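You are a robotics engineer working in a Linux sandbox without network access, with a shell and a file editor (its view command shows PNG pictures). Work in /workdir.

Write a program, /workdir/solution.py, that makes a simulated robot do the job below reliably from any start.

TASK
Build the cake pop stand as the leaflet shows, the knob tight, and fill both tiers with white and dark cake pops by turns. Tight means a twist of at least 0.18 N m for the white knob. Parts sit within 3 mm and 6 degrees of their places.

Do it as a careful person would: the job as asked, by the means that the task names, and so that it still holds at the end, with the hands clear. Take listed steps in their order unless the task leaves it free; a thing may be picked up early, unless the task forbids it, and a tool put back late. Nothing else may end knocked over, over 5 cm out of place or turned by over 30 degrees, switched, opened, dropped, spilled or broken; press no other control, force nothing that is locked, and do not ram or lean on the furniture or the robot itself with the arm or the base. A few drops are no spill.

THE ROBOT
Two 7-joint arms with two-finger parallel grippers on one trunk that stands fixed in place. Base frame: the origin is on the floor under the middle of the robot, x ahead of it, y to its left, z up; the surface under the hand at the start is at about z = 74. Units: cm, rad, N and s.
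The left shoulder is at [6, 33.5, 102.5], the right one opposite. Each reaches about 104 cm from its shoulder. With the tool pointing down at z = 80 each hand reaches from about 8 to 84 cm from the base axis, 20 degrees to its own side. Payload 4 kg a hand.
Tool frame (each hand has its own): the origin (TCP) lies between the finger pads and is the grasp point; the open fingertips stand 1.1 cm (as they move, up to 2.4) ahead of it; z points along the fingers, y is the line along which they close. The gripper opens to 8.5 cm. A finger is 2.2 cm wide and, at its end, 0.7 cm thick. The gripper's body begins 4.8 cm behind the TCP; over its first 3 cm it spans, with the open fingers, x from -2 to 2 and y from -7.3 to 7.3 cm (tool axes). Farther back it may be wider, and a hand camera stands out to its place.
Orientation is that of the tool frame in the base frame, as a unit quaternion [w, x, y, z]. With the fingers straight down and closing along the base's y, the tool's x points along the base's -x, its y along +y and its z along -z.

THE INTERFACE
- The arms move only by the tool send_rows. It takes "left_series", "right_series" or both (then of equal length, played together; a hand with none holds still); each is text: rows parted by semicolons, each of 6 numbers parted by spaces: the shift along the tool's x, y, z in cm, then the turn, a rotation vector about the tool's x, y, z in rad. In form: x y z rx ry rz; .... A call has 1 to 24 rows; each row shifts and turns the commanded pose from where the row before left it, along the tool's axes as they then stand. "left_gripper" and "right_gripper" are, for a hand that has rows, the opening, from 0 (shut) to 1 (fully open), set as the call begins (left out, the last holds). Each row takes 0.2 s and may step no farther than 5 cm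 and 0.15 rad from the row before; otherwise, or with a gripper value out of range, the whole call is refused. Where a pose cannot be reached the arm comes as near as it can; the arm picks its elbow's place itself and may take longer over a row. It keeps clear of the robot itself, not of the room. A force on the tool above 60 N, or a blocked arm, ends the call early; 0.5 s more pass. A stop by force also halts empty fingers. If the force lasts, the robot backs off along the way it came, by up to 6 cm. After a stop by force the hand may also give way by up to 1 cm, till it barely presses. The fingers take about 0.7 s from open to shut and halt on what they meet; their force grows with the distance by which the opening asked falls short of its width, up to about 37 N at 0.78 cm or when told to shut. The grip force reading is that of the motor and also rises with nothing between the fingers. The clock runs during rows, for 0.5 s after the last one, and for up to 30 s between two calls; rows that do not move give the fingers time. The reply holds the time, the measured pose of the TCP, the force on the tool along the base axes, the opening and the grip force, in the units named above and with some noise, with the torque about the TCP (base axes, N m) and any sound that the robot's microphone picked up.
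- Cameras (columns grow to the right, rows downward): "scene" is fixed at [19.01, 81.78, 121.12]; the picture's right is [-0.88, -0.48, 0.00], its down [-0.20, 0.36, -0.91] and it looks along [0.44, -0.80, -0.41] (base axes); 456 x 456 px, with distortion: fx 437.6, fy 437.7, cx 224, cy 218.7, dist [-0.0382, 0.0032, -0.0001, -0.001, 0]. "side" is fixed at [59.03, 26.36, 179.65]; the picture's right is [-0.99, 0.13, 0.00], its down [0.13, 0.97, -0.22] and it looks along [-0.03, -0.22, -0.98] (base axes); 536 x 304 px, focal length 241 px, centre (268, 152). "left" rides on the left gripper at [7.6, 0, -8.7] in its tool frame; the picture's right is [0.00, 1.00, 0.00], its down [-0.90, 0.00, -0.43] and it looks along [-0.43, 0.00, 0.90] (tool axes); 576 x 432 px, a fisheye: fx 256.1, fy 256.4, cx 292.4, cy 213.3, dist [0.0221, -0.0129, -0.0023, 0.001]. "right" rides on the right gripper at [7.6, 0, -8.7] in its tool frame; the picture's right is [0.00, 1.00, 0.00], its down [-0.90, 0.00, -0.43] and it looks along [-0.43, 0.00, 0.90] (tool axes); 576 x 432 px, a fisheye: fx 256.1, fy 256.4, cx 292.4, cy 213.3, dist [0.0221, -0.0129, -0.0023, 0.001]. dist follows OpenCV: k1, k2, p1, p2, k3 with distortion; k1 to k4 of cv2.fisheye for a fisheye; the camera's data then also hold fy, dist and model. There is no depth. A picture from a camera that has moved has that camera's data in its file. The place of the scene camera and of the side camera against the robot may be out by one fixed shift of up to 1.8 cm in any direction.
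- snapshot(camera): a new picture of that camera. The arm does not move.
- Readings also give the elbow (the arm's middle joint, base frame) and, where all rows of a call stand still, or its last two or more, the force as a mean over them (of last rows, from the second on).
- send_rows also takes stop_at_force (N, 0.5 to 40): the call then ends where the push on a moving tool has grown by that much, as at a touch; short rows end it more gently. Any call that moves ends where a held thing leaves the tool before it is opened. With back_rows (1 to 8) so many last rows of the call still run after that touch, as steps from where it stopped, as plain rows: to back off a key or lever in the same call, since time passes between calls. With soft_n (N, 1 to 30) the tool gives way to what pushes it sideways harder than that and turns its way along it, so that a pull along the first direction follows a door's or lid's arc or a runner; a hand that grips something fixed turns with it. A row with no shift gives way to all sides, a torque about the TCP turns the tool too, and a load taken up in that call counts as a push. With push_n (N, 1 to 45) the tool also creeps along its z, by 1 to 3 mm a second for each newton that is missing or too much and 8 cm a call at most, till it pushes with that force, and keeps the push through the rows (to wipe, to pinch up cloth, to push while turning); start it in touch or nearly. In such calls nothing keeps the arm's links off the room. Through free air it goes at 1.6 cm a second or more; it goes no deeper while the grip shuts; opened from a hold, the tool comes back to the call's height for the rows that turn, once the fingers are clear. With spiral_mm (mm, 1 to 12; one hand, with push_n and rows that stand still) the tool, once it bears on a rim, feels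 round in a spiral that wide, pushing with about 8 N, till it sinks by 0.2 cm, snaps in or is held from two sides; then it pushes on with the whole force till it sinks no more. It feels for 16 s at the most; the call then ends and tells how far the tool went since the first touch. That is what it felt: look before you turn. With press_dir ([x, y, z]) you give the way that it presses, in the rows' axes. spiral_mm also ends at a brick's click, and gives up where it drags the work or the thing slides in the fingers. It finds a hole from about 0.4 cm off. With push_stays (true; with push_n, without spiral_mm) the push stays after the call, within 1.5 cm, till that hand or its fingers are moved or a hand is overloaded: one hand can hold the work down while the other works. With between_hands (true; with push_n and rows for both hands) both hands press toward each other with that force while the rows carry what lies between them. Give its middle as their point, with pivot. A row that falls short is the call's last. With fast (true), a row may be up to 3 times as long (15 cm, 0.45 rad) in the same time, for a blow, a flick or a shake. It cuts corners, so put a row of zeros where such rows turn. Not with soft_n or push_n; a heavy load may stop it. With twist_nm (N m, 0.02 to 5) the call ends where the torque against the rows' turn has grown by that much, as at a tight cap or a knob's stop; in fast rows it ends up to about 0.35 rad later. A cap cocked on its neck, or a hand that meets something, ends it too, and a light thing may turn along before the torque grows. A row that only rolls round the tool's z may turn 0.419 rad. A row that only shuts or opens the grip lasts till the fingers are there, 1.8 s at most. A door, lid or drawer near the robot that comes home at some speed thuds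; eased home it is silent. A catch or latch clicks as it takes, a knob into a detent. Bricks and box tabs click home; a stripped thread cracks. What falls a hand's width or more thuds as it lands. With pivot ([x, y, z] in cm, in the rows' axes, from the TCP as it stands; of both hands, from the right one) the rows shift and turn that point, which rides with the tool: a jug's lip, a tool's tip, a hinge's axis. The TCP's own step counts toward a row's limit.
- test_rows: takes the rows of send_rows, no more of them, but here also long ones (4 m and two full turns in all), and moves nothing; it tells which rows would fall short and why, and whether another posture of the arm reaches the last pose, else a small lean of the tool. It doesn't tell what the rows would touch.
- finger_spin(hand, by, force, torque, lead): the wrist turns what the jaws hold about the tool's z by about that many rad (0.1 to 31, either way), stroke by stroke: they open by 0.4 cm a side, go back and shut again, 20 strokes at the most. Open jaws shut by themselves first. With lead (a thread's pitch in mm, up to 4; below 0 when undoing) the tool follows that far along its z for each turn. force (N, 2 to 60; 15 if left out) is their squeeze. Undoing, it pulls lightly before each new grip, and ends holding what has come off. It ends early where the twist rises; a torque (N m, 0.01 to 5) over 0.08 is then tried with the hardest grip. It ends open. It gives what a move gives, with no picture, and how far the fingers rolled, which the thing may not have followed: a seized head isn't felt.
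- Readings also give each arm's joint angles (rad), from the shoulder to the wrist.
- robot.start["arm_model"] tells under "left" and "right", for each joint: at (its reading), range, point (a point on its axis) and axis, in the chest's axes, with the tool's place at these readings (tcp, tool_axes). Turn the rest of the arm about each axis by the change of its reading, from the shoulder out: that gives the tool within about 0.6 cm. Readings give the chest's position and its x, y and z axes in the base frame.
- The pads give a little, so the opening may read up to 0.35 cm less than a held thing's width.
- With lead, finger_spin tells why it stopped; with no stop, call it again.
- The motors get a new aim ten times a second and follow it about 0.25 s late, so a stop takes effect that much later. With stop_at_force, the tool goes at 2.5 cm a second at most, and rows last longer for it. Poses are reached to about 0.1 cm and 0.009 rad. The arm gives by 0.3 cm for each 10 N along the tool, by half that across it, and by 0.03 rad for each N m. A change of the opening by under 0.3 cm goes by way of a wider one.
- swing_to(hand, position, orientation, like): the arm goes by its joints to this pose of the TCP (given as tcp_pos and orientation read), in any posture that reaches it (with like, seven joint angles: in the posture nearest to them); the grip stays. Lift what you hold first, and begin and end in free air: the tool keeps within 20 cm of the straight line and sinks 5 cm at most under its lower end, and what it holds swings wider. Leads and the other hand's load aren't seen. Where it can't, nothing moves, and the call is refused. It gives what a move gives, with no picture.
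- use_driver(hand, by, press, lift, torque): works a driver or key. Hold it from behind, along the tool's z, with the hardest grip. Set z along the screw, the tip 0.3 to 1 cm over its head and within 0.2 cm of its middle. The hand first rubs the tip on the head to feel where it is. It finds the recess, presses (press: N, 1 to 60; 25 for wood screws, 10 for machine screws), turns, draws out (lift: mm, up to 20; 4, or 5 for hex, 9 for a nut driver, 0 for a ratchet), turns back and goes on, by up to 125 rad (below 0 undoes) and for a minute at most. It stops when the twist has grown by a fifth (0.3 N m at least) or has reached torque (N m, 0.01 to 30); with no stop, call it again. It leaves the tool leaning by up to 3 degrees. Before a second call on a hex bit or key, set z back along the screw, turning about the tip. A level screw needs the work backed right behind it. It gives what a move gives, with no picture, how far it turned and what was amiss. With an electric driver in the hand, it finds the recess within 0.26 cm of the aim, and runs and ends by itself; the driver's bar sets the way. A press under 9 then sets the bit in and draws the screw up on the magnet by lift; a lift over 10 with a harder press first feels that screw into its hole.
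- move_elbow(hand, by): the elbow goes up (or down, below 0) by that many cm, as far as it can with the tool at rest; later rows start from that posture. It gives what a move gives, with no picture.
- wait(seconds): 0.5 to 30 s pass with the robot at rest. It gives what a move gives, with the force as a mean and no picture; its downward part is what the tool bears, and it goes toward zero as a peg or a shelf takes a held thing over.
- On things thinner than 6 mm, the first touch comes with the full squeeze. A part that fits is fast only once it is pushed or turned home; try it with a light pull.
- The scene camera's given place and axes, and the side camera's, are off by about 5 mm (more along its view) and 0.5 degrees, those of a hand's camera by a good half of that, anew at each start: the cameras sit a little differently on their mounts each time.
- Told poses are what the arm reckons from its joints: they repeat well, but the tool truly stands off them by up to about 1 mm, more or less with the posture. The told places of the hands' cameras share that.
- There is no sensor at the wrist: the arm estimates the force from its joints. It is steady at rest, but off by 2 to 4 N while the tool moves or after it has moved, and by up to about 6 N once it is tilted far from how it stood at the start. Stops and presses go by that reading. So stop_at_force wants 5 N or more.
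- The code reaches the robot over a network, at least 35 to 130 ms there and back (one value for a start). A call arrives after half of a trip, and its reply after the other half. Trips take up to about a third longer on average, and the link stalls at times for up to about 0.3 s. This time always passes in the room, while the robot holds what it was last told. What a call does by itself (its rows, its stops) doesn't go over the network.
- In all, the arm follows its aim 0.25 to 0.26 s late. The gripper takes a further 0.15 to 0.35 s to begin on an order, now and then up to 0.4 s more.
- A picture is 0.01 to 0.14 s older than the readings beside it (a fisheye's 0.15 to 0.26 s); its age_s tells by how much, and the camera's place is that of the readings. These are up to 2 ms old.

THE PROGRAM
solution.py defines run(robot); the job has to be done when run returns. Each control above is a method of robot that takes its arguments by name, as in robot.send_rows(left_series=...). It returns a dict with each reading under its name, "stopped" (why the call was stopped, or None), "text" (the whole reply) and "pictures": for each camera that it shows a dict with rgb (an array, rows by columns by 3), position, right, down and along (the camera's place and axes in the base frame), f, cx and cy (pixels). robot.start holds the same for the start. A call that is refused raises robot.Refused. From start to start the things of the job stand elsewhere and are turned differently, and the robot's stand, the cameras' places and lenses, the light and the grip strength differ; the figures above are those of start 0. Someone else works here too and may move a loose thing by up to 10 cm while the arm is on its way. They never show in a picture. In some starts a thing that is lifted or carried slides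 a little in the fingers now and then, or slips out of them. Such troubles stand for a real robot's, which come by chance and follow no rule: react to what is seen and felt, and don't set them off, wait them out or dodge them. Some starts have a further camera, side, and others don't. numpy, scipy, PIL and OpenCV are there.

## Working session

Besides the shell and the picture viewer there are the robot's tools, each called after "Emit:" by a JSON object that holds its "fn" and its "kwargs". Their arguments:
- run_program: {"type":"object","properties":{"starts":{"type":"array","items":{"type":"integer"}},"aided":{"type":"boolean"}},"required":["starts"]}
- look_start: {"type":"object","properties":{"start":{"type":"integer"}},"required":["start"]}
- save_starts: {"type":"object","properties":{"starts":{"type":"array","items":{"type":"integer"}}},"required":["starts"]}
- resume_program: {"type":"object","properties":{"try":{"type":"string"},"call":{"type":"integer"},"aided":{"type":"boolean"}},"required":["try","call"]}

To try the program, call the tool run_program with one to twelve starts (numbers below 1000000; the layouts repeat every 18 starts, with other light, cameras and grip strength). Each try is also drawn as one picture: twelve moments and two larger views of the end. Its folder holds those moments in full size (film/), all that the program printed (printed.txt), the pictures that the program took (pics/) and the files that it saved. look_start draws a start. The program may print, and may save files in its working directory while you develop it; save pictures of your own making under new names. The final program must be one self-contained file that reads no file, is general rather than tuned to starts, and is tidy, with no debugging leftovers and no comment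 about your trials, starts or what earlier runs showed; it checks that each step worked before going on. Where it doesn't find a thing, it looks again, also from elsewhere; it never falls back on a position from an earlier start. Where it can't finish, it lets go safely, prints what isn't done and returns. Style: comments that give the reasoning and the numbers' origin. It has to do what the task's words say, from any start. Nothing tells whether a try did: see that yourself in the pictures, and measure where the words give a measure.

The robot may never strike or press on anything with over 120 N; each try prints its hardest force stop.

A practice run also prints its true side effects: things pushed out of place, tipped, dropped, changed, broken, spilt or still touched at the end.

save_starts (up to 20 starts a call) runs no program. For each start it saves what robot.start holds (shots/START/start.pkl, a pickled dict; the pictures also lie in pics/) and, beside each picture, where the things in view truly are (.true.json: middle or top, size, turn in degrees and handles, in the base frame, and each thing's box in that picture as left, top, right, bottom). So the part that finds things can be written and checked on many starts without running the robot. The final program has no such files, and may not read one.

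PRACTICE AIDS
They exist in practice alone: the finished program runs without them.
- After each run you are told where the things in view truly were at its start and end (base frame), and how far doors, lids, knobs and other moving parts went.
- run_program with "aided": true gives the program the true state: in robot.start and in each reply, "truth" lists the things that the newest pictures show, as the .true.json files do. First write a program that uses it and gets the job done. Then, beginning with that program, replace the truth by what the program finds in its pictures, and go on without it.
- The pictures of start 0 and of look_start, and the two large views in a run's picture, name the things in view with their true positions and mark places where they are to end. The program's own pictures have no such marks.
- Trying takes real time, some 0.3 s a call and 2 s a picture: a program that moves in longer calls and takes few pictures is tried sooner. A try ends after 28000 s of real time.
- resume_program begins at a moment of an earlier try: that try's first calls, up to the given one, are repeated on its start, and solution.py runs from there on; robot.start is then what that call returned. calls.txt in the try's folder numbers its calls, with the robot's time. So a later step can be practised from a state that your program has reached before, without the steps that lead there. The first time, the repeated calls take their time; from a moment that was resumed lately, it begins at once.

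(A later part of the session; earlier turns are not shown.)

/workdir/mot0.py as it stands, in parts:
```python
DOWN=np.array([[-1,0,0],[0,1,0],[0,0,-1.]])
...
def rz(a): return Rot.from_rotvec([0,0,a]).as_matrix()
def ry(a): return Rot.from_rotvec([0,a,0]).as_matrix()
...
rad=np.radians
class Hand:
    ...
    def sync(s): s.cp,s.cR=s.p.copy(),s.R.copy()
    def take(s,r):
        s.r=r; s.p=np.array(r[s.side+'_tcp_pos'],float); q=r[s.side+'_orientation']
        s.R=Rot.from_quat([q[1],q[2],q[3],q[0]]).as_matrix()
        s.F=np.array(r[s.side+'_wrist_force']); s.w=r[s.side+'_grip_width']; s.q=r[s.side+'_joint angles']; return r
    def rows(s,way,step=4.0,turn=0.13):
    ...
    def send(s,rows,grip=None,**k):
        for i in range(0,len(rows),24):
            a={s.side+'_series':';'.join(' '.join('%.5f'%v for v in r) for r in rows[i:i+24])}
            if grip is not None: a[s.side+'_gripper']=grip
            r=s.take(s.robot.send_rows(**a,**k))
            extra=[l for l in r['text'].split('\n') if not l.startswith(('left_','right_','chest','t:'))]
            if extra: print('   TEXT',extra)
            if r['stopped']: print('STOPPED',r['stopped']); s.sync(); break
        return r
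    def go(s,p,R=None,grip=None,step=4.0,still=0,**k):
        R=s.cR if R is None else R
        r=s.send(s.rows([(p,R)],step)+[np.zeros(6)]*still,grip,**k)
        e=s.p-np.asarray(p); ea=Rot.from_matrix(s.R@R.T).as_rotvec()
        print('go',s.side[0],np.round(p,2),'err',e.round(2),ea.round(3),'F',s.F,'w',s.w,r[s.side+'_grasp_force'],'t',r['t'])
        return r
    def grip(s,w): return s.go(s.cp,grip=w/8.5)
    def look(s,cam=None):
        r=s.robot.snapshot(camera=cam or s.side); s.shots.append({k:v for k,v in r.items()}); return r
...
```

View /workdir/v/a.png

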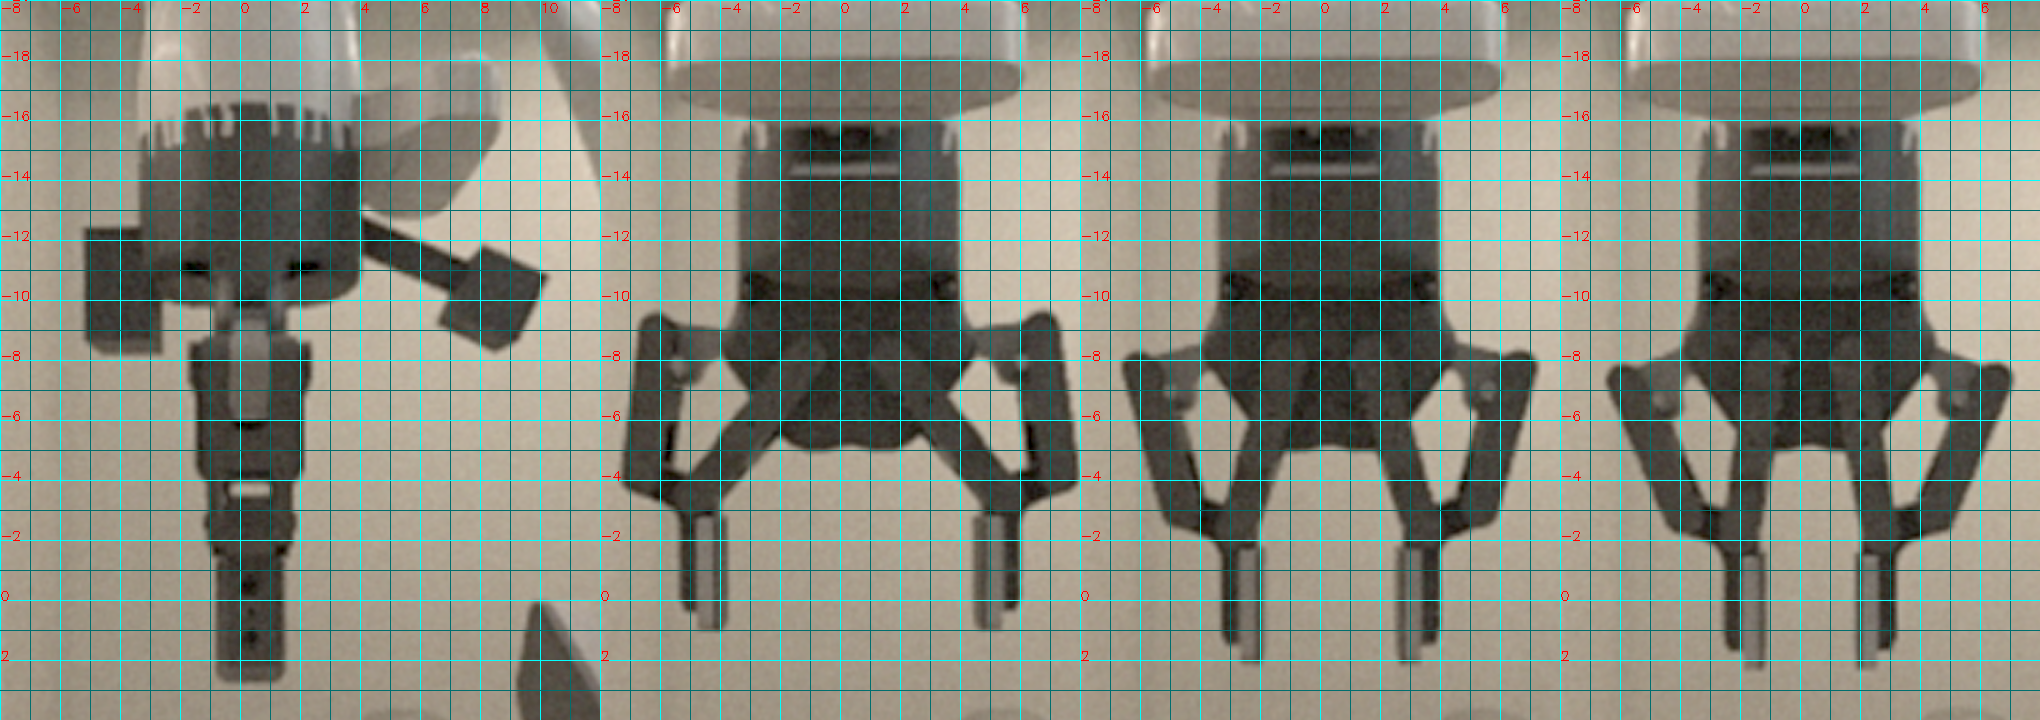

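```bash
cd /workdir; sed -i "s/if not l.startswith(('left_','right_','chest','t:'))\]/if not l.startswith(('left_','right_','chest','t:')) and 'joints allow' not in l and not l.startswith('stopped')]/; s/print('STOPPED',r\['stopped'\])/print('STOPPED',r['stopped'][:90])/" mot0.py; cat lib0.py mot0.py > solution.py; cat >> solution.py <<'E'
def run(robot):
    L=Hand(robot,'left',robot.start); Rr=Hand(robot,'right',robot.start)
    def tr(*names):
        r=L.look()
        for t in r['truth']:
            if t['name'] in names: print('   TRUE',t['name'],t['centre'],t['yaw'],t['tilt'],t['foot_top_z'])
    F=np.array([58.6,5.0,0])
    def part(name,xy,zg,w,R,zs,bottom,off=1.25):
        o=R[:,2]*off; g=np.array([*xy,zg])
        L.go(g-o+[0,0,8],R,grip=(w+2)/8.5); L.go(g-o,R); L.grip(0); L.go(g-o+[0,0,17],R)
        up=zg-bottom
        L.go(F+[0,0,87.5+up+3]-o,R); L.go(F+[0,0,87.5+up+0.5]-o,R,still=1); tr(name,'round stand foot')
        L.go(F+[0,0,zs+up-0.4]-o,R,stop_at_force=6,step=0.5); print(name,'bottom at',L.p[2]+o[2]-up); tr(name)
        return o
    def free():
        L.grip(L.w+1.2); L.go(L.cp+[0,0,12])
    part('white column',(56.4,23),77.4,3,ry(rad(-25))@DOWN,77,74.4); free(); tr('white column')
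    part('upper tier',(62.4,34.2),77.9,3,DOWN,81,74.4); free(); tr('upper tier')
    part('brass collar',(65.6,45.8),74.6,2.2,DOWN,85.4,74.0,off=2.0); free(); tr('brass collar')
    part('white knob',(68.4,23),76.2,3,DOWN,86.6,74.4)
    for i in range(3):
        r=L.take(robot.finger_spin(hand='left',by=12,force=20,torque=0.22,lead=1.25)); print(r['text']); L.sync()
        tr('white knob','upper tier','round stand foot','brass collar','white column')
    L.go(L.cp+[0,0,10],grip=0.6); L.go([50,30,105],DOWN)
    Rr.go([62.4,-15.9,95],DOWN,grip=4.5/8.5); Rr.go([62.4,-15.9,85.25],DOWN); Rr.look()
    for w in (3.0,2.6,2.4,0): Rr.grip(w)
    Rr.go([62.4,-15.9,95],DOWN); Rr.look()
    Rr.go([62.4,-15.9,98],DOWN)
    h=np.array([58.6-0.14,5-7.8,0])
    Rr.go(h+[0,-3,98],DOWN); Rr.go(h+[0,0,88.3],DOWN,still=1); Rr.look()
    Rr.go(h+[0,0,84],DOWN,stop_at_force=5,step=0.3); r=Rr.look()
    Rr.grip(4.2); Rr.go(h+[0,0,100],DOWN); r=Rr.look()
    print([t for t in r['truth'] if 'pop' in t['name'] and t['centre'][1]>-6])
    pickle.dump((L.shots,Rr.shots),open('shots.pkl','wb'))
E
```

```text
(no output)
```

Emit:
{"fn": "run_program", "kwargs": {"starts": [0], "aided": true}}

```text
start 0: the program ran to its end; ended at 259 s after 71 calls; force stops 0; side effects: none; picture: runs/005_start0/film.png
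truly, at the start (base frame, cm): round stand foot middle [58.6, 5.0, 80.7], turned -91.0 degrees; white column middle [56.4, 23.0, 76.4], turned -90.0 degrees; upper tier middle [62.4, 34.2, 76.6], turned -90.0 degrees; brass collar middle [65.6, 45.8, 74.6], turned -89.0 degrees; white cake pop middle [44.7, -20.4, 75.0], turned 180.0 degrees; dark cake pop middle [50.9, -24.6, 75.0], turned -15.0 degrees; white cake pop middle [55.3, -19.5, 80.0], turned -90.0 degrees; dark cake pop middle [62.4, -9.0, 80.0], turned -90.0 degrees; white cake pop middle [62.4, -15.9, 80.0], turned -90.0 degrees; dark cake pop middle [62.3, -30.0, 80.0], turned -90.0 degrees; white cake pop middle [62.4, -23.1, 80.0], turned -90.0 degrees; dark cake pop middle [69.3, -19.4, 80.0], turned -90.0 degrees; white cake pop middle [83.1, -18.4, 75.0], turned -18.0 degrees; dark cake pop middle [69.3, -12.4, 80.0], turned -90.0 degrees; white knob middle [68.4, 23.0, 75.9], turned -90.0 degrees; drying block middle [62.4, -19.5, 75.8], turned -90.0 degrees
truly, at the end (base frame, cm): round stand foot middle [58.6, 5.1, 80.7], turned -91.0 degrees; white column middle [58.6, 5.0, 78.8], turned -91.0 degrees; upper tier middle [58.6, 5.1, 83.0], turned -91.0 degrees; brass collar middle [58.6, 5.0, 85.8], turned -90.0 degrees; white cake pop middle [44.7, -20.4, 75.0], turned 180.0 degrees; dark cake pop middle [50.9, -24.6, 75.0], turned -15.0 degrees; white cake pop middle [55.3, -19.5, 80.0], turned -90.0 degrees; dark cake pop middle [62.4, -9.0, 80.0], turned -90.0 degrees; white cake pop middle [58.5, -2.9, 80.3], turned -90.0 degrees; dark cake pop middle [62.3, -30.0, 80.0], turned -90.0 degrees; white cake pop middle [62.4, -23.1, 80.0], turned -90.0 degrees; dark cake pop middle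 [69.3, -19.4, 80.0], turned -90.0 degrees; white cake pop middle [83.1, -18.4, 75.0], turned -18.0 degrees; dark cake pop middle [69.3, -12.4, 80.0], turned -90.0 degrees; white knob middle [58.6, 5.1, 87.9], turned 11.0 degrees; drying block middle [62.4, -19.5, 75.8], turned -90.0 degrees
ht_mean force: [-0.86, -1.26, 0.99]
right_moment: [0.33, -0.09, -0.06]
right_grip_width: 8.51
right_grasp_force: 0.0
right_joint angles: [-0.422, 0.546, -1.112, 1.403, 0.487, 1.485, 2.473]
right_elbow: [25.11, -42.62, 138.7]
chest position: [-0.02, 0.0, 102.47]
chest axes: [[1.0, 0.0, 0.0], [0.0, 1.0, 0.0], [0.0, 0.0, 1.0]]
fingers rolled: 12.008
strokes: 6
   TRUE round stand foot [58.5, 5.1, 80.7] -91.0 0 [74.0, 87.5]
   TRUE white column [58.6, 5.0, 78.8] -91.0 0 [76.8, 80.8]
   TRUE upper tier [58.6, 5.1, 83.0] -91.0 0 [80.8, 85.2]
   TRUE brass collar [58.6, 5.1, 85.8] -90.0 0 [85.2, 86.4]
   TRUE white knob [58.5, 5.1, 87.9] 11.0 0 [86.4, 89.4]
go l [58.49  5.12 99.63] err [-0.06 -0.05  0.01] [0. 0. 0.] F [-0.8 -0.9  0.2] w 5.14 0.0 t 237.2
go l [ 50  30 105] err [ 0.05 -0.02 -0.02] [-0.002  0.    -0.006] F [-1.9 -1.1 -2. ] w 5.14 0.1 t 240.6
go r [ 62.4 -15.9  95. ] err [ 0.03  0.01 -0.04] [0.    0.002 0.   ] F [-1.8 -0.7  0.8] w 4.51 0.2 t 242.3
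go r [ 62.4  -15.9   85.25] err [-0.08  0.06 -0.07] [0. 0. 0.] F [-0.5  1.3  1.5] w 4.51 0.1 t 243.5
go r [ 62.4  -15.9   85.25] err [-0.07  0.02 -0.03] [ 0.    -0.002  0.   ] F [-0.7  0.9  1.1] w 3.15 2.9 t 244.9
go r [ 62.4  -15.9   85.25] err [-0.07  0.02 -0.03] [ 0.    -0.002  0.   ] F [-0.8  0.8  0.9] w 3.15 18.3 t 246.1
go r [ 62.4  -15.9   85.25] err [-0.07  0.02 -0.02] [ 0.    -0.002  0.   ] F [-0.8  0.9  0.8] w 3.07 21.3 t 247.7
go r [ 62.4  -15.9   85.25] err [-0.07  0.02 -0.02] [ 0.    -0.002  0.   ] F [-0.8  1.   0.8] w 3.07 35.6 t 249.0
go r [ 62.4 -15.9  95. ] err [-0.05 -0.02 -0.03] [0. 0. 0.] F [-0.4  0.9 -0.1] w 3.07 35.3 t 250.2
go r [ 62.4 -15.9  98. ] err [-0.09  0.03 -0.04] [ 0.    -0.002  0.   ] F [-1.4 -0.9 -0.8] w 3.07 35.2 t 251.2
go r [58.46 -5.8  98.  ] err [0.04 0.02 0.05] [-0.002 -0.002  0.   ] F [-1.  -1.   0.5] w 3.07 35.5 t 252.5
go r [58.46 -2.8  88.3 ] err [-0.06  0.02 -0.02] [ 0.    -0.002  0.   ] F [ 0.5 -0.5  0.2] w 3.07 35.4 t 254.1
STOPPED stopped in row 6 (right hand): the force on the tool changed by as much as was asked; the 
go r [58.46 -2.8  84.  ] err [-0.07  0.12  3.33] [0.002 0.    0.   ] F [-0.5  1.5  0.8] w 3.07 34.9 t 256.0
go r [58.39 -2.68 87.33] err [ 0.06 -0.12  0.01] [0. 0. 0.] F [0.1 0.5 0.6] w 4.22 0.0 t 257.4
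go r [ 58.46  -2.8  100.  ] err [ 0.02 -0.06  0.09] [0.002 0.    0.   ] F [0.2 1.8 0.4] w 4.22 0.1 t 258.9
[{'name': 'white cake pop', 'centre': [58.5, -2.9, 80.3], 'size': [3.2, 3.2, 11.0], 'yaw': -90.0, 'tilt': 3, 'foot_top_z': [74.7, 85.9]}]
```

```bash
cd /workdir; grep -v '^right_\|^chest\|left_elbow\|left_orien\|^t:' runs/005_start0/printed.txt | head -118 | cut -c1-220 | grep -v 'TRUE round\|TRUE brass'
```

```text
go l [55.87 23.   86.53] err [-0.01 -0.05  0.08] [-0.001 -0.001  0.004] F [ 0.7  0.3 -0.1] w 5.03 0.0 t 2.0
go l [55.87 23.   78.53] err [-0.   -0.11  0.03] [-0.002 -0.001  0.002] F [ 0.7 -0.6 -0.4] w 5.03 0.0 t 3.1
go l [55.87 23.   78.53] err [ 0.03  0.   -0.04] [ 0.001 -0.001  0.004] F [-0.7 -0.7  0.1] w 3.0 36.6 t 5.0
go l [55.87 23.   95.53] err [-0.04  0.02 -0.07] [ 0.002 -0.001  0.002] F [-0.3  0.3 -0.8] w 3.0 36.7 t 6.7
go l [58.07  5.   94.63] err [ 0.04 -0.04 -0.06] [ 0.003 -0.001  0.003] F [0.1 0.6 0.3] w 3.0 36.8 t 8.3
go l [58.07  5.   92.13] err [ 0.01 -0.02 -0.04] [ 0.002 -0.001  0.002] F [-0.2 -0.1 -0.1] w 3.0 37.1 t 9.3
   TRUE white column [58.6, 5.0, 90.0] -90.0 0 [88.0, 92.0]
go l [58.07  5.   80.73] err [ 0.05 -0.03  0.16] [-0.    -0.003  0.002] F [-0.2  0.8  3.5] w 3.0 37.4 t 14.7
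white column bottom at 76.75711526620418
   TRUE white column [58.6, 4.9, 78.8] -90.0 0 [76.8, 80.8]
go l [58.07  5.   80.73] err [ 0.05 -0.04 -0.04] [-0.    -0.003  0.002] F [0.7 0.9 1. ] w 4.29 0.1 t 16.1
go l [58.07  5.   92.73] err [-0.02  0.03  0.04] [-0.    -0.003  0.002] F [-1.1  0.8 -1.4] w 4.29 0.1 t 17.3
   TRUE white column [58.6, 4.9, 78.8] -90.0 0 [76.8, 80.8]
go l [62.4  34.2  87.15] err [-0.05  0.01 -0.02] [-0.01   0.    -0.004] F [-0.7 -0.9 -0.6] w 4.96 0.0 t 19.7
go l [62.4  34.2  79.15] err [ 0.01 -0.04 -0.05] [-0.002 -0.002 -0.004] F [-0.1 -0.6 -0.5] w 4.96 0.0 t 20.7
go l [62.4  34.2  79.15] err [ 0.03 -0.02 -0.02] [-0.002 -0.002 -0.002] F [-1.4 -0.5 -0.1] w 2.81 36.5 t 22.1
go l [62.4  34.2  96.15] err [-0.01 -0.05 -0.07] [ 0.     0.    -0.004] F [ 1.3  0.1 -2.4] w 2.81 36.6 t 23.8
go l [58.6   5.   95.25] err [-0.01  0.06 -0.06] [ 0.004 -0.002 -0.002] F [ 0.   0.6 -2.3] w 2.81 36.7 t 26.0
go l [58.6   5.   92.75] err [-0.03 -0.01  0.02] [ 0.    -0.002 -0.002] F [-0.9  0.3 -1.4] w 2.81 37.2 t 27.1
   TRUE upper tier [58.5, 5.0, 90.2] -90.0 0 [88.0, 92.4]
STOPPED stopped in row 6 (left hand): the force on the tool changed by as much as was asked; the c
go l [58.6   5.   85.35] err [-0.03  0.05  5.68] [ 0.    -0.002 -0.002] F [-0.4  0.3 -0.9] w 2.81 37.0 t 29.0
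upper tier bottom at 86.28
   TRUE upper tier [58.5, 5.0, 88.5] -90.0 0 [86.3, 90.7]
go l [58.57  5.05 91.03] err [ 0.   -0.03  0.09] [0. 0. 0.] F [-0.2  0.4  0.1] w 4.03 0.1 t 30.4
go l [ 58.57   5.05 103.03] err [ 0.01 -0.03  0.17] [-0.002  0.    -0.002] F [-0.4  0.7 -1. ] w 4.03 0.0 t 31.6
   TRUE upper tier [58.6, 5.0, 83.0] -90.0 0 [80.8, 85.2]
go l [65.6 45.8 84.6] err [-0.09  0.03 -0.02] [-0.004  0.     0.004] F [-0.2 -1.2 -0.3] w 4.25 0.1 t 34.8
go l [65.6 45.8 76.6] err [-0.06 -0.03  0.06] [0.    0.    0.006] F [0.2 0.8 0.5] w 4.25 0.0 t 35.8
go l [65.6 45.8 76.6] err [-0.09 -0.02  0.04] [-0.    -0.     0.006] F [ 0.4 -0.5 -1.2] w 2.18 36.4 t 37.2
go l [65.6 45.8 93.6] err [-0.16  0.03 -0.01] [0.    0.    0.006] F [-0.4  0.3 -2.4] w 2.18 36.5 t 38.9
go l [58.6  5.  93.1] err [-0.04 -0.03 -0.08] [0.006 0.    0.008] F [ 0.5  0.3 -0.6] w 2.18 36.9 t 41.7
go l [58.6  5.  90.6] err [-0.03  0.02  0.01] [0.002 0.    0.006] F [-0.1 -1.8  0. ] w 2.18 37.0 t 42.7
go l [58.6  5.  87.6] err [-0.02  0.    0.23] [ 0.002 -0.002  0.006] F [-1.5 -0.6  4.8] w 2.18 36.8 t 44.7
brass collar bottom at 85.23
go l [58.6  5.  87.6] err [-0.02  0.01  0.23] [ 0.002 -0.     0.006] F [-0.3 -0.9  0.6] w 3.4 0.1 t 46.5
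go l [58.6  5.  99.6] err [-0.09 -0.01  0.07] [-0.    -0.002  0.006] F [ 1.1 -1.5 -1.2] w 3.4 0.1 t 47.8
go l [68.4  23.   85.45] err [-0.06 -0.01  0.  ] [-0.002  0.     0.004] F [-0.5 -0.5  0.2] w 5.0 0.1 t 49.9
go l [68.4  23.   77.45] err [-0.01 -0.03  0.08] [ 0.002 -0.002  0.004] F [ 0.2 -0.1  0. ] w 5.0 0.1 t 51.0
go l [68.4  23.   77.45] err [-0.09  0.    0.  ] [-0.    -0.     0.006] F [ 0.8 -0.2 -0.6] w 2.89 36.9 t 52.9
go l [68.4  23.   94.45] err [-0.11 -0.06  0.01] [0.    0.    0.004] F [ 0.8  0.  -0.4] w 2.89 37.0 t 54.7
go l [58.6   5.   93.55] err [0.02 0.01 0.02] [ 0.004 -0.002  0.006] F [ 0.  -0.2 -0.8] w 2.89 36.9 t 56.5
go l [58.6   5.   91.05] err [-0.04  0.01  0.03] [ 0.002 -0.002  0.006] F [ 0.2 -1.2 -0.3] w 2.89 36.7 t 57.6
   TRUE white knob [58.6, 5.0, 89.5] -90.0 0 [88.0, 91.0]
STOPPED stopped in row 4 (left hand): the force on the tool changed by as much as was asked; the c
go l [58.6   5.   89.25] err [-0.07  0.    0.92] [ 0.002 -0.002  0.006] F [-0.1 -0.3  0.3] w 2.89 36.9 t 59.1
white knob bottom at 87.12
   TRUE white knob [58.6, 5.0, 88.6] -90.0 0 [87.1, 90.1]
left_tcp_pos: [58.41, 4.95, 89.97]
left_wrist_force: [0.1, 0.4, -0.5]
left_mean force: [0.1, 0.35, -0.57]
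left_moment: [-0.05, 0.07, -0.15]
left_grip_width: 4.14
left_grasp_force: 0.1
left_joint angles: [0.255, 0.853, -0.52, 1.129, 0.415, 1.255, 1.82]
fingers rolled: 12.008
strokes: 5
   TRUE white column [58.5, 4.9, 78.8] -91.0 0 [76.8, 80.8]
   TRUE upper tier [58.5, 5.0, 83.0] -91.0 0 [80.8, 85.2]
   TRUE white knob [58.5, 5.0, 88.4] -57.0 0 [86.9, 89.9]
left_tcp_pos: [58.41, 4.99, 89.82]
left_wrist_force: [0.1, -0.4, -0.4]
left_mean force: [0.06, -0.35, -0.12]
left_moment: [0.04, 0.05, -0.03]
left_grip_width: 4.14
left_grasp_force: 0.2
left_joint angles: [0.293, 0.824, -0.408, 1.154, 0.314, 1.208, 1.318]
fingers rolled: 12.008
strokes: 5
   TRUE white column [58.5, 4.9, 78.8] -91.0 0 [76.8, 80.8]
   TRUE upper tier [58.5, 5.0, 83.0] -91.0 0 [80.8, 85.2]
   TRUE white knob [58.5, 5.0, 88.2] -24.0 0 [86.7, 89.7]
left_tcp_pos: [58.49, 5.12, 89.63]
left_wrist_force: [-0.7, -1.2, 1.0]
left_mean force: [-0.25, -1.37, 1.05]
left_moment: [0.2, -0.14, -0.22]
left_grip_width: 4.14
left_grasp_force: 0.1
left_joint angles: [0.351, 0.806, -0.276, 1.159, 0.209, 1.187, 0.812]
fingers rolled: 12.008
strokes: 6
   TRUE white column [58.6, 5.0, 78.8] -91.0 0 [76.8, 80.8]
   TRUE upper tier [58.6, 5.1, 83.0] -91.0 0 [80.8, 85.2]
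   TRUE white knob [58.5, 5.1, 87.9] 11.0 0 [86.4, 89.4]
go l [58.49  5.12 99.63] err [-0.06 -0.05  0.01] [0. 0. 0.] F [-0.8 -0.9  0.2] w 5.14 0.0 t 237.2
go l [ 50  30 105] err [ 0.05 -0.02 -0.02] [-0.002  0.    -0.006] F [-1.9 -1.1 -2. ] w 5.14 0.1 t 240.6
go r [ 62.4 -15.9  95. ] err [ 0.03  0.01 -0.04] [0.    0.002 0.   ] F [-1.8 -0.7  0.8] w 4.51 0.2 t 242.3
go r [ 62.4  -15.9   85.25] err [-0.08  0.06 -0.07] [0. 0. 0.] F [-0.5  1.3  1.5] w 4.51 0.1 t 243.5
go r [ 62.4  -15.9   85.25] err [-0.07  0.02 -0.03] [ 0.    -0.002  0.   ] F [-0.7  0.9  1.1] w 3.15 2.9 t 244.9
go r [ 62.4  -15.9   85.25] err [-0.07  0.02 -0.03] [ 0.    -0.002  0.   ] F [-0.8  0.8  0.9] w 3.15 18.3 t 246.1
go r [ 62.4  -15.9   85.25] err [-0.07  0.02 -0.02] [ 0.    -0.002  0.   ] F [-0.8  0.9  0.8] w 3.07 21.3 t 247.7
go r [ 62.4  -15.9   85.25] err [-0.07  0.02 -0.02] [ 0.    -0.002  0.   ] F [-0.8  1.   0.8] w 3.07 35.6 t 249.0
go r [ 62.4 -15.9  95. ] err [-0.05 -0.02 -0.03] [0. 0. 0.] F [-0.4  0.9 -0.1] w 3.07 35.3 t 250.2
go r [ 62.4 -15.9  98. ] err [-0.09  0.03 -0.04] [ 0.    -0.002  0.   ] F [-1.4 -0.9 -0.8] w 3.07 35.2 t 251.2
go r [58.46 -5.8  98.  ] err [0.04 0.02 0.05] [-0.002 -0.002  0.   ] F [-1.  -1.   0.5] w 3.07 35.5 t 252.5
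go r [58.46 -2.8  88.3 ] err [-0.06  0.02 -0.02] [ 0.    -0.002  0.   ] F [ 0.5 -0.5  0.2] w 3.07 35.4 t 254.1
STOPPED stopped in row 6 (right hand): the force on the tool changed by as much as was asked; the 
go r [58.46 -2.8  84.  ] err [-0.07  0.12  3.33] [0.002 0.    0.   ] F [-0.5  1.5  0.8] w 3.07 34.9 t 256.0
go r [58.39 -2.68 87.33] err [ 0.06 -0.12  0.01] [0. 0. 0.] F [0.1 0.5 0.6] w 4.22 0.0 t 257.4
go r [ 58.46  -2.8  100.  ] err [ 0.02 -0.06  0.09] [0.002 0.    0.   ] F [0.2 1.8 0.4] w 4.22 0.1 t 258.9
[{'name': 'white cake pop', 'centre': [58.5, -2.9, 80.3], 'size': [3.2, 3.2, 11.0], 'yaw': -90.0, 'tilt': 3, 'foot_top_z': [74.7, 85.9]}]
```

```bash
cd /workdir; grep -n finger_spin runs/005_start0/calls.txt; cat lib0.py mot0.py > solution.py; cat >> solution.py <<'E'
def run(robot):
    st=robot.start
    L=Hand(robot,'left',st)
    def tr(*names):
        r=L.look()
        for t in r['truth']:
            if t['name'] in names: print('   TRUE',t['name'],t['centre'],t['yaw'],t['tilt'],t['foot_top_z'])
    def show(r): print([l for l in r['text'].split('\n') if not l.startswith(('right_','chest','left_elb','left_joint','left_ori'))],r['stopped'],[k for k in r if not k.startswith(('left','right'))])
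    for i in range(2):
        r=L.take(robot.finger_spin(hand='left',by=3,force=20,torque=0.22,lead=1.25)); show(r); L.sync()
        tr('white knob','upper tier','round stand foot','brass collar','white column')
    L.grip(0); show(L.r)
    for i in range(8):
        r=L.send([np.array([0,0,0,0,0,0.05])]+[np.zeros(6)]*2); print(r['left_moment'],L.F,Rot.from_matrix(L.R@DOWN.T).as_rotvec()[2])
        tr('white knob','upper tier','round stand foot')
E
```

```text
46:46 116.4 s finger_spin
48:48 175.2 s finger_spin
50:50 235.8 s finger_spin
```

Emit:
{"fn": "resume_program", "kwargs": {"try": "005_start0", "call": 50, "aided": true}}

```text
start 0: the program ran to its end; ended at 294 s after 21 calls; force stops 0; side effects: pp knob is still touched; picture: runs/006_start0/film.png
truly, at the start (base frame, cm): round stand foot middle [58.6, 5.0, 80.7], turned -91.0 degrees; white column middle [56.4, 23.0, 76.4], turned -90.0 degrees; upper tier middle [62.4, 34.2, 76.6], turned -90.0 degrees; brass collar middle [65.6, 45.8, 74.6], turned -89.0 degrees; white cake pop middle [44.7, -20.4, 75.0], turned 180.0 degrees; dark cake pop middle [50.9, -24.6, 75.0], turned -15.0 degrees; white cake pop middle [55.3, -19.5, 80.0], turned -90.0 degrees; dark cake pop middle [62.4, -9.0, 80.0], turned -90.0 degrees; white cake pop middle [62.4, -15.9, 80.0], turned -90.0 degrees; dark cake pop middle [62.3, -30.0, 80.0], turned -90.0 degrees; white cake pop middle [62.4, -23.1, 80.0], turned -90.0 degrees; dark cake pop middle [69.3, -19.4, 80.0], turned -90.0 degrees; white cake pop middle [83.1, -18.4, 75.0], turned -18.0 degrees; dark cake pop middle [69.3, -12.4, 80.0], turned -90.0 degrees; white knob middle [68.4, 23.0, 75.9], turned -90.0 degrees; drying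 block middle [62.4, -19.5, 75.8], turned -90.0 degrees
truly, at the end (base frame, cm): round stand foot middle [58.6, 5.1, 80.7], turned 71.0 degrees; white column middle [58.6, 5.2, 78.8], turned 71.0 degrees; upper tier middle [58.6, 5.2, 83.0], turned 71.0 degrees; brass collar middle [58.5, 5.2, 85.8], turned 72.0 degrees; white cake pop middle [44.7, -20.4, 75.0], turned 180.0 degrees; dark cake pop middle [50.9, -24.6, 75.0], turned -15.0 degrees; white cake pop middle [55.3, -19.5, 80.0], turned -90.0 degrees; dark cake pop middle [62.4, -9.0, 80.0], turned -90.0 degrees; white cake pop middle [62.4, -15.9, 80.0], turned -90.0 degrees; dark cake pop middle [62.3, -30.0, 80.0], turned -90.0 degrees; white cake pop middle [62.4, -23.1, 80.0], turned -90.0 degrees; dark cake pop middle [69.3, -19.4, 80.0], turned -90.0 degrees; white cake pop middle [83.1, -18.4, 75.0], turned -18.0 degrees; dark cake pop middle [69.3, -12.4, 80.0], turned -90.0 degrees; white knob middle [58.6, 5.1, 87.9], turned 50.0 degrees; drying block middle [62.4, -19.5, 75.8], turned -90.0 degrees
0.8]
   TRUE upper tier [58.6, 5.3, 83.0] 88.0 0 [80.8, 85.2]
   TRUE brass collar [58.6, 5.3, 85.8] 89.0 0 [85.2, 86.4]
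   TRUE white knob [58.7, 5.3, 87.9] 68.0 0 [86.4, 89.4]
go l [58.56  5.15 89.53] err [0.   0.   0.02] [0. 0. 0.] F [ 0.2 -1.8  1.1] w 2.85 36.9 t 283.1
['t: 283.1', 'left_tcp_pos: [58.56, 5.15, 89.55]', 'left_wrist_force: [0.2, -1.8, 1.1]', 'left_mean force: [-0.17, -1.95, 1.2]', 'left_moment: [0.18, 0.0, -0.14]', 'left_grip_width: 2.85', 'left_grasp_force: 36.9', "left joints allow a turn about the tool's z of: [2.269, -4.712]"] None ['stopped', 'text', 't', 'chest position', 'chest axes', 'truth', 'pictures']
[-0.15, 0.03, -0.02] [0.  0.1 0.5] 1.3441156661926097
   TRUE round stand foot [58.7, 5.2, 80.7] 86.0 0 [74.0, 87.5]
   TRUE upper tier [58.6, 5.2, 83.0] 87.0 0 [80.8, 85.2]
   TRUE white knob [58.7, 5.2, 87.9] 67.0 0 [86.4, 89.4]
[-0.07, -0.1, -0.04] [-1.4 -0.6 -0.5] 1.286930919825457
   TRUE round stand foot [58.6, 5.2, 80.7] 84.0 0 [74.0, 87.5]
   TRUE upper tier [58.6, 5.2, 83.0] 85.0 0 [80.8, 85.2]
   TRUE white knob [58.6, 5.2, 87.9] 64.0 0 [86.4, 89.4]
[0.08, -0.02, 0.03] [-0.1 -0.3 -0.4] 1.2397331585201825
   TRUE round stand foot [58.7, 5.2, 80.7] 82.0 0 [74.0, 87.5]
   TRUE upper tier [58.7, 5.3, 83.0] 83.0 0 [80.8, 85.2]
   TRUE white knob [58.7, 5.2, 87.9] 62.0 0 [86.4, 89.4]
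[0.23, 0.03, -0.11] [-2.1 -2.7 -0.1] 1.1909095649206067
   TRUE round stand foot [58.6, 5.1, 80.7] 80.0 0 [74.0, 87.5]
   TRUE upper tier [58.6, 5.2, 83.0] 80.0 0 [80.8, 85.2]
   TRUE white knob [58.6, 5.1, 87.9] 60.0 0 [86.4, 89.4]
[-0.06, -0.21, -0.01] [0.1 0.7 0.2] 1.1387642686623638
   TRUE round stand foot [58.6, 5.2, 80.7] 77.0 0 [74.0, 87.5]
   TRUE upper tier [58.6, 5.2, 83.0] 78.0 0 [80.8, 85.2]
   TRUE white knob [58.6, 5.2, 87.9] 57.0 0 [86.4, 89.4]
[0.1, -0.01, 0.0] [-0.8 -0.8  0.4] 1.0938197525199944
   TRUE round stand foot [58.6, 5.2, 80.7] 75.0 0 [74.0, 87.5]
   TRUE upper tier [58.6, 5.2, 83.0] 76.0 0 [80.8, 85.2]
   TRUE white knob [58.6, 5.2, 87.9] 55.0 0 [86.4, 89.4]
[-0.03, 0.14, -0.08] [ 0.3 -0.5 -0.4] 1.0382333202965905
   TRUE round stand foot [58.6, 5.1, 80.7] 73.0 0 [74.0, 87.5]
   TRUE upper tier [58.6, 5.1, 83.0] 73.0 0 [80.8, 85.2]
   TRUE white knob [58.6, 5.1, 87.9] 53.0 0 [86.4, 89.4]
[-0.02, 0.32, -0.01] [ 2.2 -0.3 -0.1] 0.9925622597772645
   TRUE round stand foot [58.6, 5.1, 80.7] 71.0 0 [74.0, 87.5]
   TRUE upper tier [58.6, 5.2, 83.0] 71.0 0 [80.8, 85.2]
   TRUE white knob [58.6, 5.1, 87.9] 50.0 0 [86.4, 89.4]
```

```bash
cd /workdir; ls; head -14 runs/006_start0/printed.txt | cut -c1-520
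```

```text
cmp.py
lib0.py
mont.py
mot0.py
pics
prof.py
runs
shots
solution.py
start0
summ.py
top.py
v
['t: 261.4', 'left_tcp_pos: [58.49, 5.1, 89.62]', 'left_wrist_force: [0.0, 0.5, 0.2]', 'left_mean force: [-0.05, 0.41, 0.1]', 'left_moment: [-0.08, -0.02, -0.09]', 'left_grip_width: 4.14', 'left_grasp_force: 0.0', 'fingers rolled: 2.409', 'strokes: 4', 'stopped: the twist at the wrist rose to the torque asked for'] the twist at the wrist rose to the torque asked for ['stopped', 'text', 't', 'chest position', 'chest axes', 'fingers rolled', 'strokes', 'truth', 'pictures']
   TRUE round stand foot [58.6, 5.0, 80.7] -117.0 0 [74.0, 87.5]
   TRUE white column [58.6, 4.9, 78.8] -116.0 0 [76.8, 80.8]
   TRUE upper tier [58.7, 5.0, 83.0] -116.0 0 [80.8, 85.2]
   TRUE brass collar [58.7, 4.9, 85.8] -116.0 0 [85.2, 86.4]
   TRUE white knob [58.6, 5.0, 87.9] -130.0 0 [86.4, 89.4]
['t: 281.1', 'left_tcp_pos: [58.56, 5.15, 89.53]', 'left_wrist_force: [-0.3, -2.2, 1.2]', 'left_mean force: [-0.37, -2.14, 0.98]', 'left_moment: [0.27, 0.02, -0.15]', 'left_grip_width: 4.14', 'left_grasp_force: 0.1', 'fingers rolled: 3.002', 'strokes: 3'] None ['stopped', 'text', 't', 'chest position', 'chest axes', 'fingers rolled', 'strokes', 'truth', 'pictures']
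   TRUE round stand foot [58.7, 5.3, 80.7] 88.0 0 [74.0, 87.5]
   TRUE white column [58.6, 5.3, 78.8] 88.0 0 [76.8, 80.8]
   TRUE upper tier [58.6, 5.3, 83.0] 88.0 0 [80.8, 85.2]
   TRUE brass collar [58.6, 5.3, 85.8] 89.0 0 [85.2, 86.4]
   TRUE white knob [58.7, 5.3, 87.9] 68.0 0 [86.4, 89.4]
go l [58.56  5.15 89.53] err [0.   0.   0.02] [0. 0. 0.] F [ 0.2 -1.8  1.1] w 2.85 36.9 t 283.1
['t: 283.1', 'left_tcp_pos: [58.56, 5.15, 89.55]', 'left_wrist_force: [0.2, -1.8, 1.1]', 'left_mean force: [-0.17, -1.95, 1.2]', 'left_moment: [0.18, 0.0, -0.14]', 'left_grip_width: 2.85', 'left_grasp_force: 36.9', "left joints allow a turn about the tool's z of: [2.269, -4.712]"] None ['stopped', 'text', 't', 'chest position', 'chest axes', 'truth', 'pictures']
```

```bash
cd /workdir; cat lib0.py mot0.py > solution.py; cat >> solution.py <<'E'
def run(robot):
    st=robot.start
    L=Hand(robot,'left',st); Rr=Hand(robot,'right',st)
    def rel():
        r=robot.snapshot(camera='scene'); d={t['name']:t for t in r['truth']}
        f=d['round stand foot']; return 'foot %s %s tier %s knob-foot %s z %s'%(f['centre'],f['yaw'],d['upper tier']['yaw'],(d['white knob']['yaw']-f['yaw']+180)%360-180,d['white knob']['centre'][2])
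    def mom(n=12):
        m=[robot.wait(seconds=0.5)['left_moment'][2] for i in range(n)]; return 'Mz %.3f +- %.3f'%(np.mean(m),np.std(m))
    R=rz(rad(10))@ry(rad(-45))@DOWN
    P=np.array([58.6-7.3,5.0,76.8])
    tcp=P-R[:,2]*2.4-R[:,0]*1.1
    Rr.go([40,-8,88],R,grip=0); Rr.go(tcp+[0,0,2],R); Rr.go(tcp-[0,0,1],R,stop_at_force=6,step=0.3)
    Rr.send([np.zeros(6)]*6,push_n=25,push_stays=True,press_dir=[float(v) for v in R.T@[0,0,-1]]); print(Rr.p,Rr.F)
    print(rel(),mom())
    L.go(L.cp,rz(2.6)@DOWN); L.grip(0); print(rel(),mom())
    for d in [0.4]*4+[0.15]*16:
        r=L.send([np.array([0,0,0,0,0,d/2])]*2); print('%.2f'%Rot.from_matrix(L.R@DOWN.T).as_rotvec()[2],rel(),mom(),L.F,r['right_wrist_force'])
    L.grip(4.2); print(rel(),mom())
E
```

```text
(no output)
```

Emit:
{"fn": "resume_program", "kwargs": {"try": "005_start0", "call": 50, "aided": true}}

```text
start 0: the program ran to its end; ended at 587 s after 326 calls; force stops 0; side effects: pp foot is still touched; picture: runs/007_start0/film.png
truly, at the start (base frame, cm): round stand foot middle [58.6, 5.0, 80.7], turned -91.0 degrees; white column middle [56.4, 23.0, 76.4], turned -90.0 degrees; upper tier middle [62.4, 34.2, 76.6], turned -90.0 degrees; brass collar middle [65.6, 45.8, 74.6], turned -89.0 degrees; white cake pop middle [44.7, -20.4, 75.0], turned 180.0 degrees; dark cake pop middle [50.9, -24.6, 75.0], turned -15.0 degrees; white cake pop middle [55.3, -19.5, 80.0], turned -90.0 degrees; dark cake pop middle [62.4, -9.0, 80.0], turned -90.0 degrees; white cake pop middle [62.4, -15.9, 80.0], turned -90.0 degrees; dark cake pop middle [62.3, -30.0, 80.0], turned -90.0 degrees; white cake pop middle [62.4, -23.1, 80.0], turned -90.0 degrees; dark cake pop middle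 [69.3, -19.4, 80.0], turned -90.0 degrees; white cake pop middle [83.1, -18.4, 75.0], turned -18.0 degrees; dark cake pop middle [69.3, -12.4, 80.0], turned -90.0 degrees; white knob middle [68.4, 23.0, 75.9], turned -90.0 degrees; drying block middle [62.4, -19.5, 75.8], turned -90.0 degrees
truly, at the end (base frame, cm): round stand foot middle [58.8, 4.5, 80.7], turned -97.0 degrees; white column middle [58.8, 4.5, 78.8], turned -96.0 degrees; upper tier middle [58.8, 4.5, 83.0], turned -96.0 degrees; brass collar middle [58.9, 4.5, 85.8], turned -96.0 degrees; white cake pop middle [44.7, -20.4, 75.0], turned 180.0 degrees; dark cake pop middle [50.9, -24.6, 75.0], turned -15.0 degrees; white cake pop middle [55.3, -19.5, 80.0], turned -90.0 degrees; dark cake pop middle [62.4, -9.0, 80.0], turned -90.0 degrees; white cake pop middle [62.4, -15.9, 80.0], turned -90.0 degrees; dark cake pop middle [62.3, -30.0, 80.0], turned -90.0 degrees; white cake pop middle [62.4, -23.1, 80.0], turned -90.0 degrees; dark cake pop middle [69.3, -19.4, 80.0], turned -90.0 degrees; white cake pop middle [83.1, -18.4, 75.0], turned -18.0 degrees; dark cake pop middle [69.3, -12.4, 80.0], turned -90.0 degrees; white knob middle [58.8, 4.5, 87.9], turned -121.0 degrees; drying block middle [62.4, -19.5, 75.8], turned -90.0 degrees
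[-8.4, -6.7, 25.9]
0.86 foot [58.6, 5.1, 80.7] -92.0 tier -91.0 knob-foot 3.0 z 87.9 Mz 0.003 +- 0.022 [ 3.8  1.1 -0.6] [-8.4, -6.5, 25.5]
0.71 foot [58.6, 5.1, 80.7] -92.0 tier -91.0 knob-foot -6.0 z 87.9 Mz 0.049 +- 0.019 [2.5 1.3 0.1] [-7.9, -6.1, 25.0]
0.56 foot [58.6, 5.1, 80.7] -92.0 tier -91.0 knob-foot -14.0 z 87.9 Mz 0.020 +- 0.037 [2.4 0.7 0.5] [-8.1, -6.0, 25.0]
0.41 foot [58.6, 5.1, 80.7] -92.0 tier -91.0 knob-foot -18.0 z 87.9 Mz 0.020 +- 0.059 [ 2.6  1.1 -0.1] [-8.5, -6.2, 25.7]
0.26 foot [58.6, 5.1, 80.7] -92.0 tier -91.0 knob-foot -19.0 z 87.9 Mz -0.125 +- 0.097 [ 2.1 -0.2 -0.5] [-7.8, -6.1, 25.5]
0.12 foot [58.6, 5.1, 80.7] -92.0 tier -91.0 knob-foot -20.0 z 87.9 Mz 0.073 +- 0.037 [ 0.   0.5 -0.2] [-6.9, -6.0, 24.7]
-0.04 foot [58.7, 5.1, 80.7] -92.0 tier -92.0 knob-foot -21.0 z 87.9 Mz -0.084 +- 0.112 [-1.1  0.9 -0.9] [-5.6, -4.9, 23.8]
-0.18 foot [58.7, 5.1, 80.7] -92.0 tier -92.0 knob-foot -22.0 z 87.9 Mz -0.111 +- 0.112 [-1.4  1.2  0.3] [-5.1, -4.4, 23.8]
-0.34 foot [58.8, 5.0, 80.7] -93.0 tier -92.0 knob-foot -22.0 z 87.9 Mz -0.080 +- 0.065 [-2.3  1.7 -0.3] [-4.0, -3.6, 23.7]
-0.49 foot [58.8, 5.0, 80.7] -93.0 tier -92.0 knob-foot -22.0 z 87.9 Mz -0.189 +- 0.067 [-1.6  1.5  1.1] [-3.7, -3.8, 23.9]
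-0.63 foot [58.8, 4.9, 80.7] -94.0 tier -93.0 knob-foot -22.0 z 87.9 Mz -0.176 +- 0.194 [ 0.4  0.2 -1.4] [-3.3, -3.2, 23.9]
-0.79 foot [58.8, 4.9, 80.7] -94.0 tier -93.0 knob-foot -23.0 z 87.9 Mz -0.003 +- 0.112 [ 0.7  1.1 -0.5] [-3.3, -3.4, 23.9]
-0.94 foot [58.8, 4.6, 80.7] -96.0 tier -95.0 knob-foot -23.0 z 87.9 Mz -0.036 +- 0.118 [-0.9  0.  -0.1] [-3.1, -4.4, 25.0]
-1.09 foot [58.8, 4.5, 80.7] -97.0 tier -96.0 knob-foot -24.0 z 87.9 Mz -0.063 +- 0.069 [-2.2  0.9  1.1] [-2.1, -4.1, 24.5]
   TEXT ['left hand out of reach, approached as far as the arm can: row 1 (row 1: joint 7 at its end (1 is at the shoulder); short by 0.0 cm and 0.07 rad)']
-1.10 foot [58.8, 4.5, 80.7] -97.0 tier -96.0 knob-foot -24.0 z 87.9 Mz 0.056 +- 0.077 [-0.1 -1.4 -0.1] [-2.2, -4.3, 24.8]
   TEXT ['left hand out of reach, approached as far as the arm can: row 1 (row 1: joint 7 at its end (1 is at the shoulder); short by 0.1 cm and 0.07 rad)']
-1.11 foot [58.8, 4.5, 80.7] -97.0 tier -96.0 knob-foot -24.0 z 87.9 Mz -0.021 +- 0.098 [ 3.8 -1.3  2.6] [-2.6, -4.2, 25.2]
go l [58.49  5.11 89.64] err [-0.09  0.02 -0.01] [-3.000e-03  1.000e-03  2.578e+00] F [-0.2 -1.3  1. ] w 4.14 0.1 t 573.7
foot [58.8, 4.5, 80.7] -97.0 tier -96.0 knob-foot -24.0 z 87.9 Mz -0.124 +- 0.018
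```

```bash
cd /workdir; head -20 runs/007_start0/printed.txt | cut -c1-260
```

```text
go r [40 -8 88] err [0.02 0.08 0.03] [0.003 0.005 0.   ] F [-2.   0.2  1.4] w 0.0 29.3 t 238.8
go r [50.39  4.84 81.27] err [-0.06  0.06  0.03] [-0.001  0.    -0.004] F [-2.  -0.7  1. ] w 0.0 30.3 t 240.4
STOPPED stopped in row 9 (right hand): the force on the tool changed by as much as was asked; the 
go r [50.39  4.84 78.27] err [-0.02  0.05  1.01] [ 0.002 -0.001 -0.002] F [-2.9 -1.1  0.9] w 0.0 29.9 t 243.0
[50.37  4.98 79.23] [-8.6 -7.5 25.7]
foot [58.6, 5.1, 80.7] -91.0 tier -91.0 knob-foot 102.0 z 87.9 Mz -0.133 +- 0.014
go l [58.49  5.11 89.64] err [-0.05  0.01  0.01] [ 0.003 -0.005  0.001] F [-0.3 -0.6 -0.2] w 4.14 0.1 t 260.6
go l [58.49  5.11 89.64] err [-0.02  0.09  0.08] [-0.001 -0.002  0.001] F [2.4 1.7 0.7] w 2.85 37.0 t 262.0
foot [58.6, 5.1, 80.7] -91.0 tier -91.0 knob-foot 102.0 z 87.9 Mz -0.089 +- 0.010
2.21 foot [58.6, 5.1, 80.7] -91.0 tier -91.0 knob-foot 79.0 z 87.9 Mz -0.117 +- 0.014 [1.9 2.8 1.1] [-8.3, -7.0, 25.3]
1.80 foot [58.6, 5.1, 80.7] -91.0 tier -91.0 knob-foot 56.0 z 87.9 Mz -0.058 +- 0.008 [1.2 2.  0.9] [-8.2, -6.8, 25.6]
1.41 foot [58.6, 5.1, 80.7] -92.0 tier -91.0 knob-foot 34.0 z 87.9 Mz -0.067 +- 0.013 [ 0.2  2.  -1.6] [-8.3, -6.9, 25.6]
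1.00 foot [58.6, 5.1, 80.7] -92.0 tier -91.0 knob-foot 11.0 z 87.9 Mz -0.040 +- 0.007 [ 4.1  1.6 -0.4] [-8.4, -6.7, 25.9]
0.86 foot [58.6, 5.1, 80.7] -92.0 tier -91.0 knob-foot 3.0 z 87.9 Mz 0.003 +- 0.022 [ 3.8  1.1 -0.6] [-8.4, -6.5, 25.5]
0.71 foot [58.6, 5.1, 80.7] -92.0 tier -91.0 knob-foot -6.0 z 87.9 Mz 0.049 +- 0.019 [2.5 1.3 0.1] [-7.9, -6.1, 25.0]
0.56 foot [58.6, 5.1, 80.7] -92.0 tier -91.0 knob-foot -14.0 z 87.9 Mz 0.020 +- 0.037 [2.4 0.7 0.5] [-8.1, -6.0, 25.0]
0.41 foot [58.6, 5.1, 80.7] -92.0 tier -91.0 knob-foot -18.0 z 87.9 Mz 0.020 +- 0.059 [ 2.6  1.1 -0.1] [-8.5, -6.2, 25.7]
0.26 foot [58.6, 5.1, 80.7] -92.0 tier -91.0 knob-foot -19.0 z 87.9 Mz -0.125 +- 0.097 [ 2.1 -0.2 -0.5] [-7.8, -6.1, 25.5]
0.12 foot [58.6, 5.1, 80.7] -92.0 tier -91.0 knob-foot -20.0 z 87.9 Mz 0.073 +- 0.037 [ 0.   0.5 -0.2] [-6.9, -6.0, 24.7]
-0.04 foot [58.7, 5.1, 80.7] -92.0 tier -92.0 knob-foot -21.0 z 87.9 Mz -0.084 +- 0.112 [-1.1  0.9 -0.9] [-5.6, -4.9, 23.8]
```

```bash
cd /workdir; cat lib0.py mot0.py > solution.py; cat >> solution.py <<'E'
def run(robot):
    st=robot.start
    L=Hand(robot,'left',st); Rr=Hand(robot,'right',st)
    def rel():
        r=robot.snapshot(camera='scene'); d={t['name']:t for t in r['truth']}
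        f=d['round stand foot']; return 'foot %s %s knob-foot %s'%(f['centre'][:2],f['yaw'],(d['white knob']['yaw']-f['yaw']+180)%360-180)
    yaw=lambda:Rot.from_matrix(L.R@DOWN.T).as_rotvec()[2]
    R=rz(rad(10))@ry(rad(-45))@DOWN
    P=np.array([58.6-7.3,5.0,76.8])
    tcp=P-R[:,2]*2.4-R[:,0]*1.1
    Rr.go([40,-8,88],R,grip=0); Rr.go(tcp+[0,0,2],R); Rr.go(tcp-[0,0,1],R,stop_at_force=6,step=0.3)
    Rr.send([np.zeros(6)]*6,push_n=25,push_stays=True,press_dir=[float(v) for v in R.T@[0,0,-1]])
    C=np.array([58.6,5.05,89.2])
    def back(): L.send(L.rows([(C,None)]),4.4/8.5); L.send(L.rows([(C,rz(2.6)@DOWN)]))
    back(); out=[]
    for i in range(16):
        r=L.send([np.array([0,0,0,0,0,0.075])]*2); out.append(r['left_moment'][2])
    print('baseline',out)
    back(); L.send([np.zeros(6)],0); out=[]
    for i in range(16):
        r=L.send([np.array([0,0,0,0,0,0.075])]*2); out.append(r['left_moment'][2])
    print('loaded  ',out,rel())
    for tw in (0.15,0.2,0.25,0.3,0.4,0.5):
        back(); L.send([np.zeros(6)],0); m0=L.r['left_moment'][2]
        r=L.send([np.array([0,0,0,0,0,0.05])]*20,twist_nm=tw); print(tw,'turned %.2f'%(2.6-yaw()),m0,r['left_moment'],rel())
    back()
    for tq in (0.3,0.5):
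        r=L.take(robot.finger_spin(hand='left',by=3,force=60,torque=tq,lead=1.25)); print(tq,r['text'].split('\n')[-3:],rel())
    L.sync()
    for tw in (0.15,0.2,0.25,0.3,0.4):
        L.send([np.zeros(6)],4.4/8.5); L.send(L.rows([(C,rz(1.0)@DOWN)])); L.send([np.zeros(6)],0)
        r=L.send([np.array([0,0,0,0,0,-0.04])]*5,twist_nm=tw); print('undo',tw,'turned %.2f'%(1.0-yaw()),r['left_moment'],rel())
E
```

```text
(no output)
```

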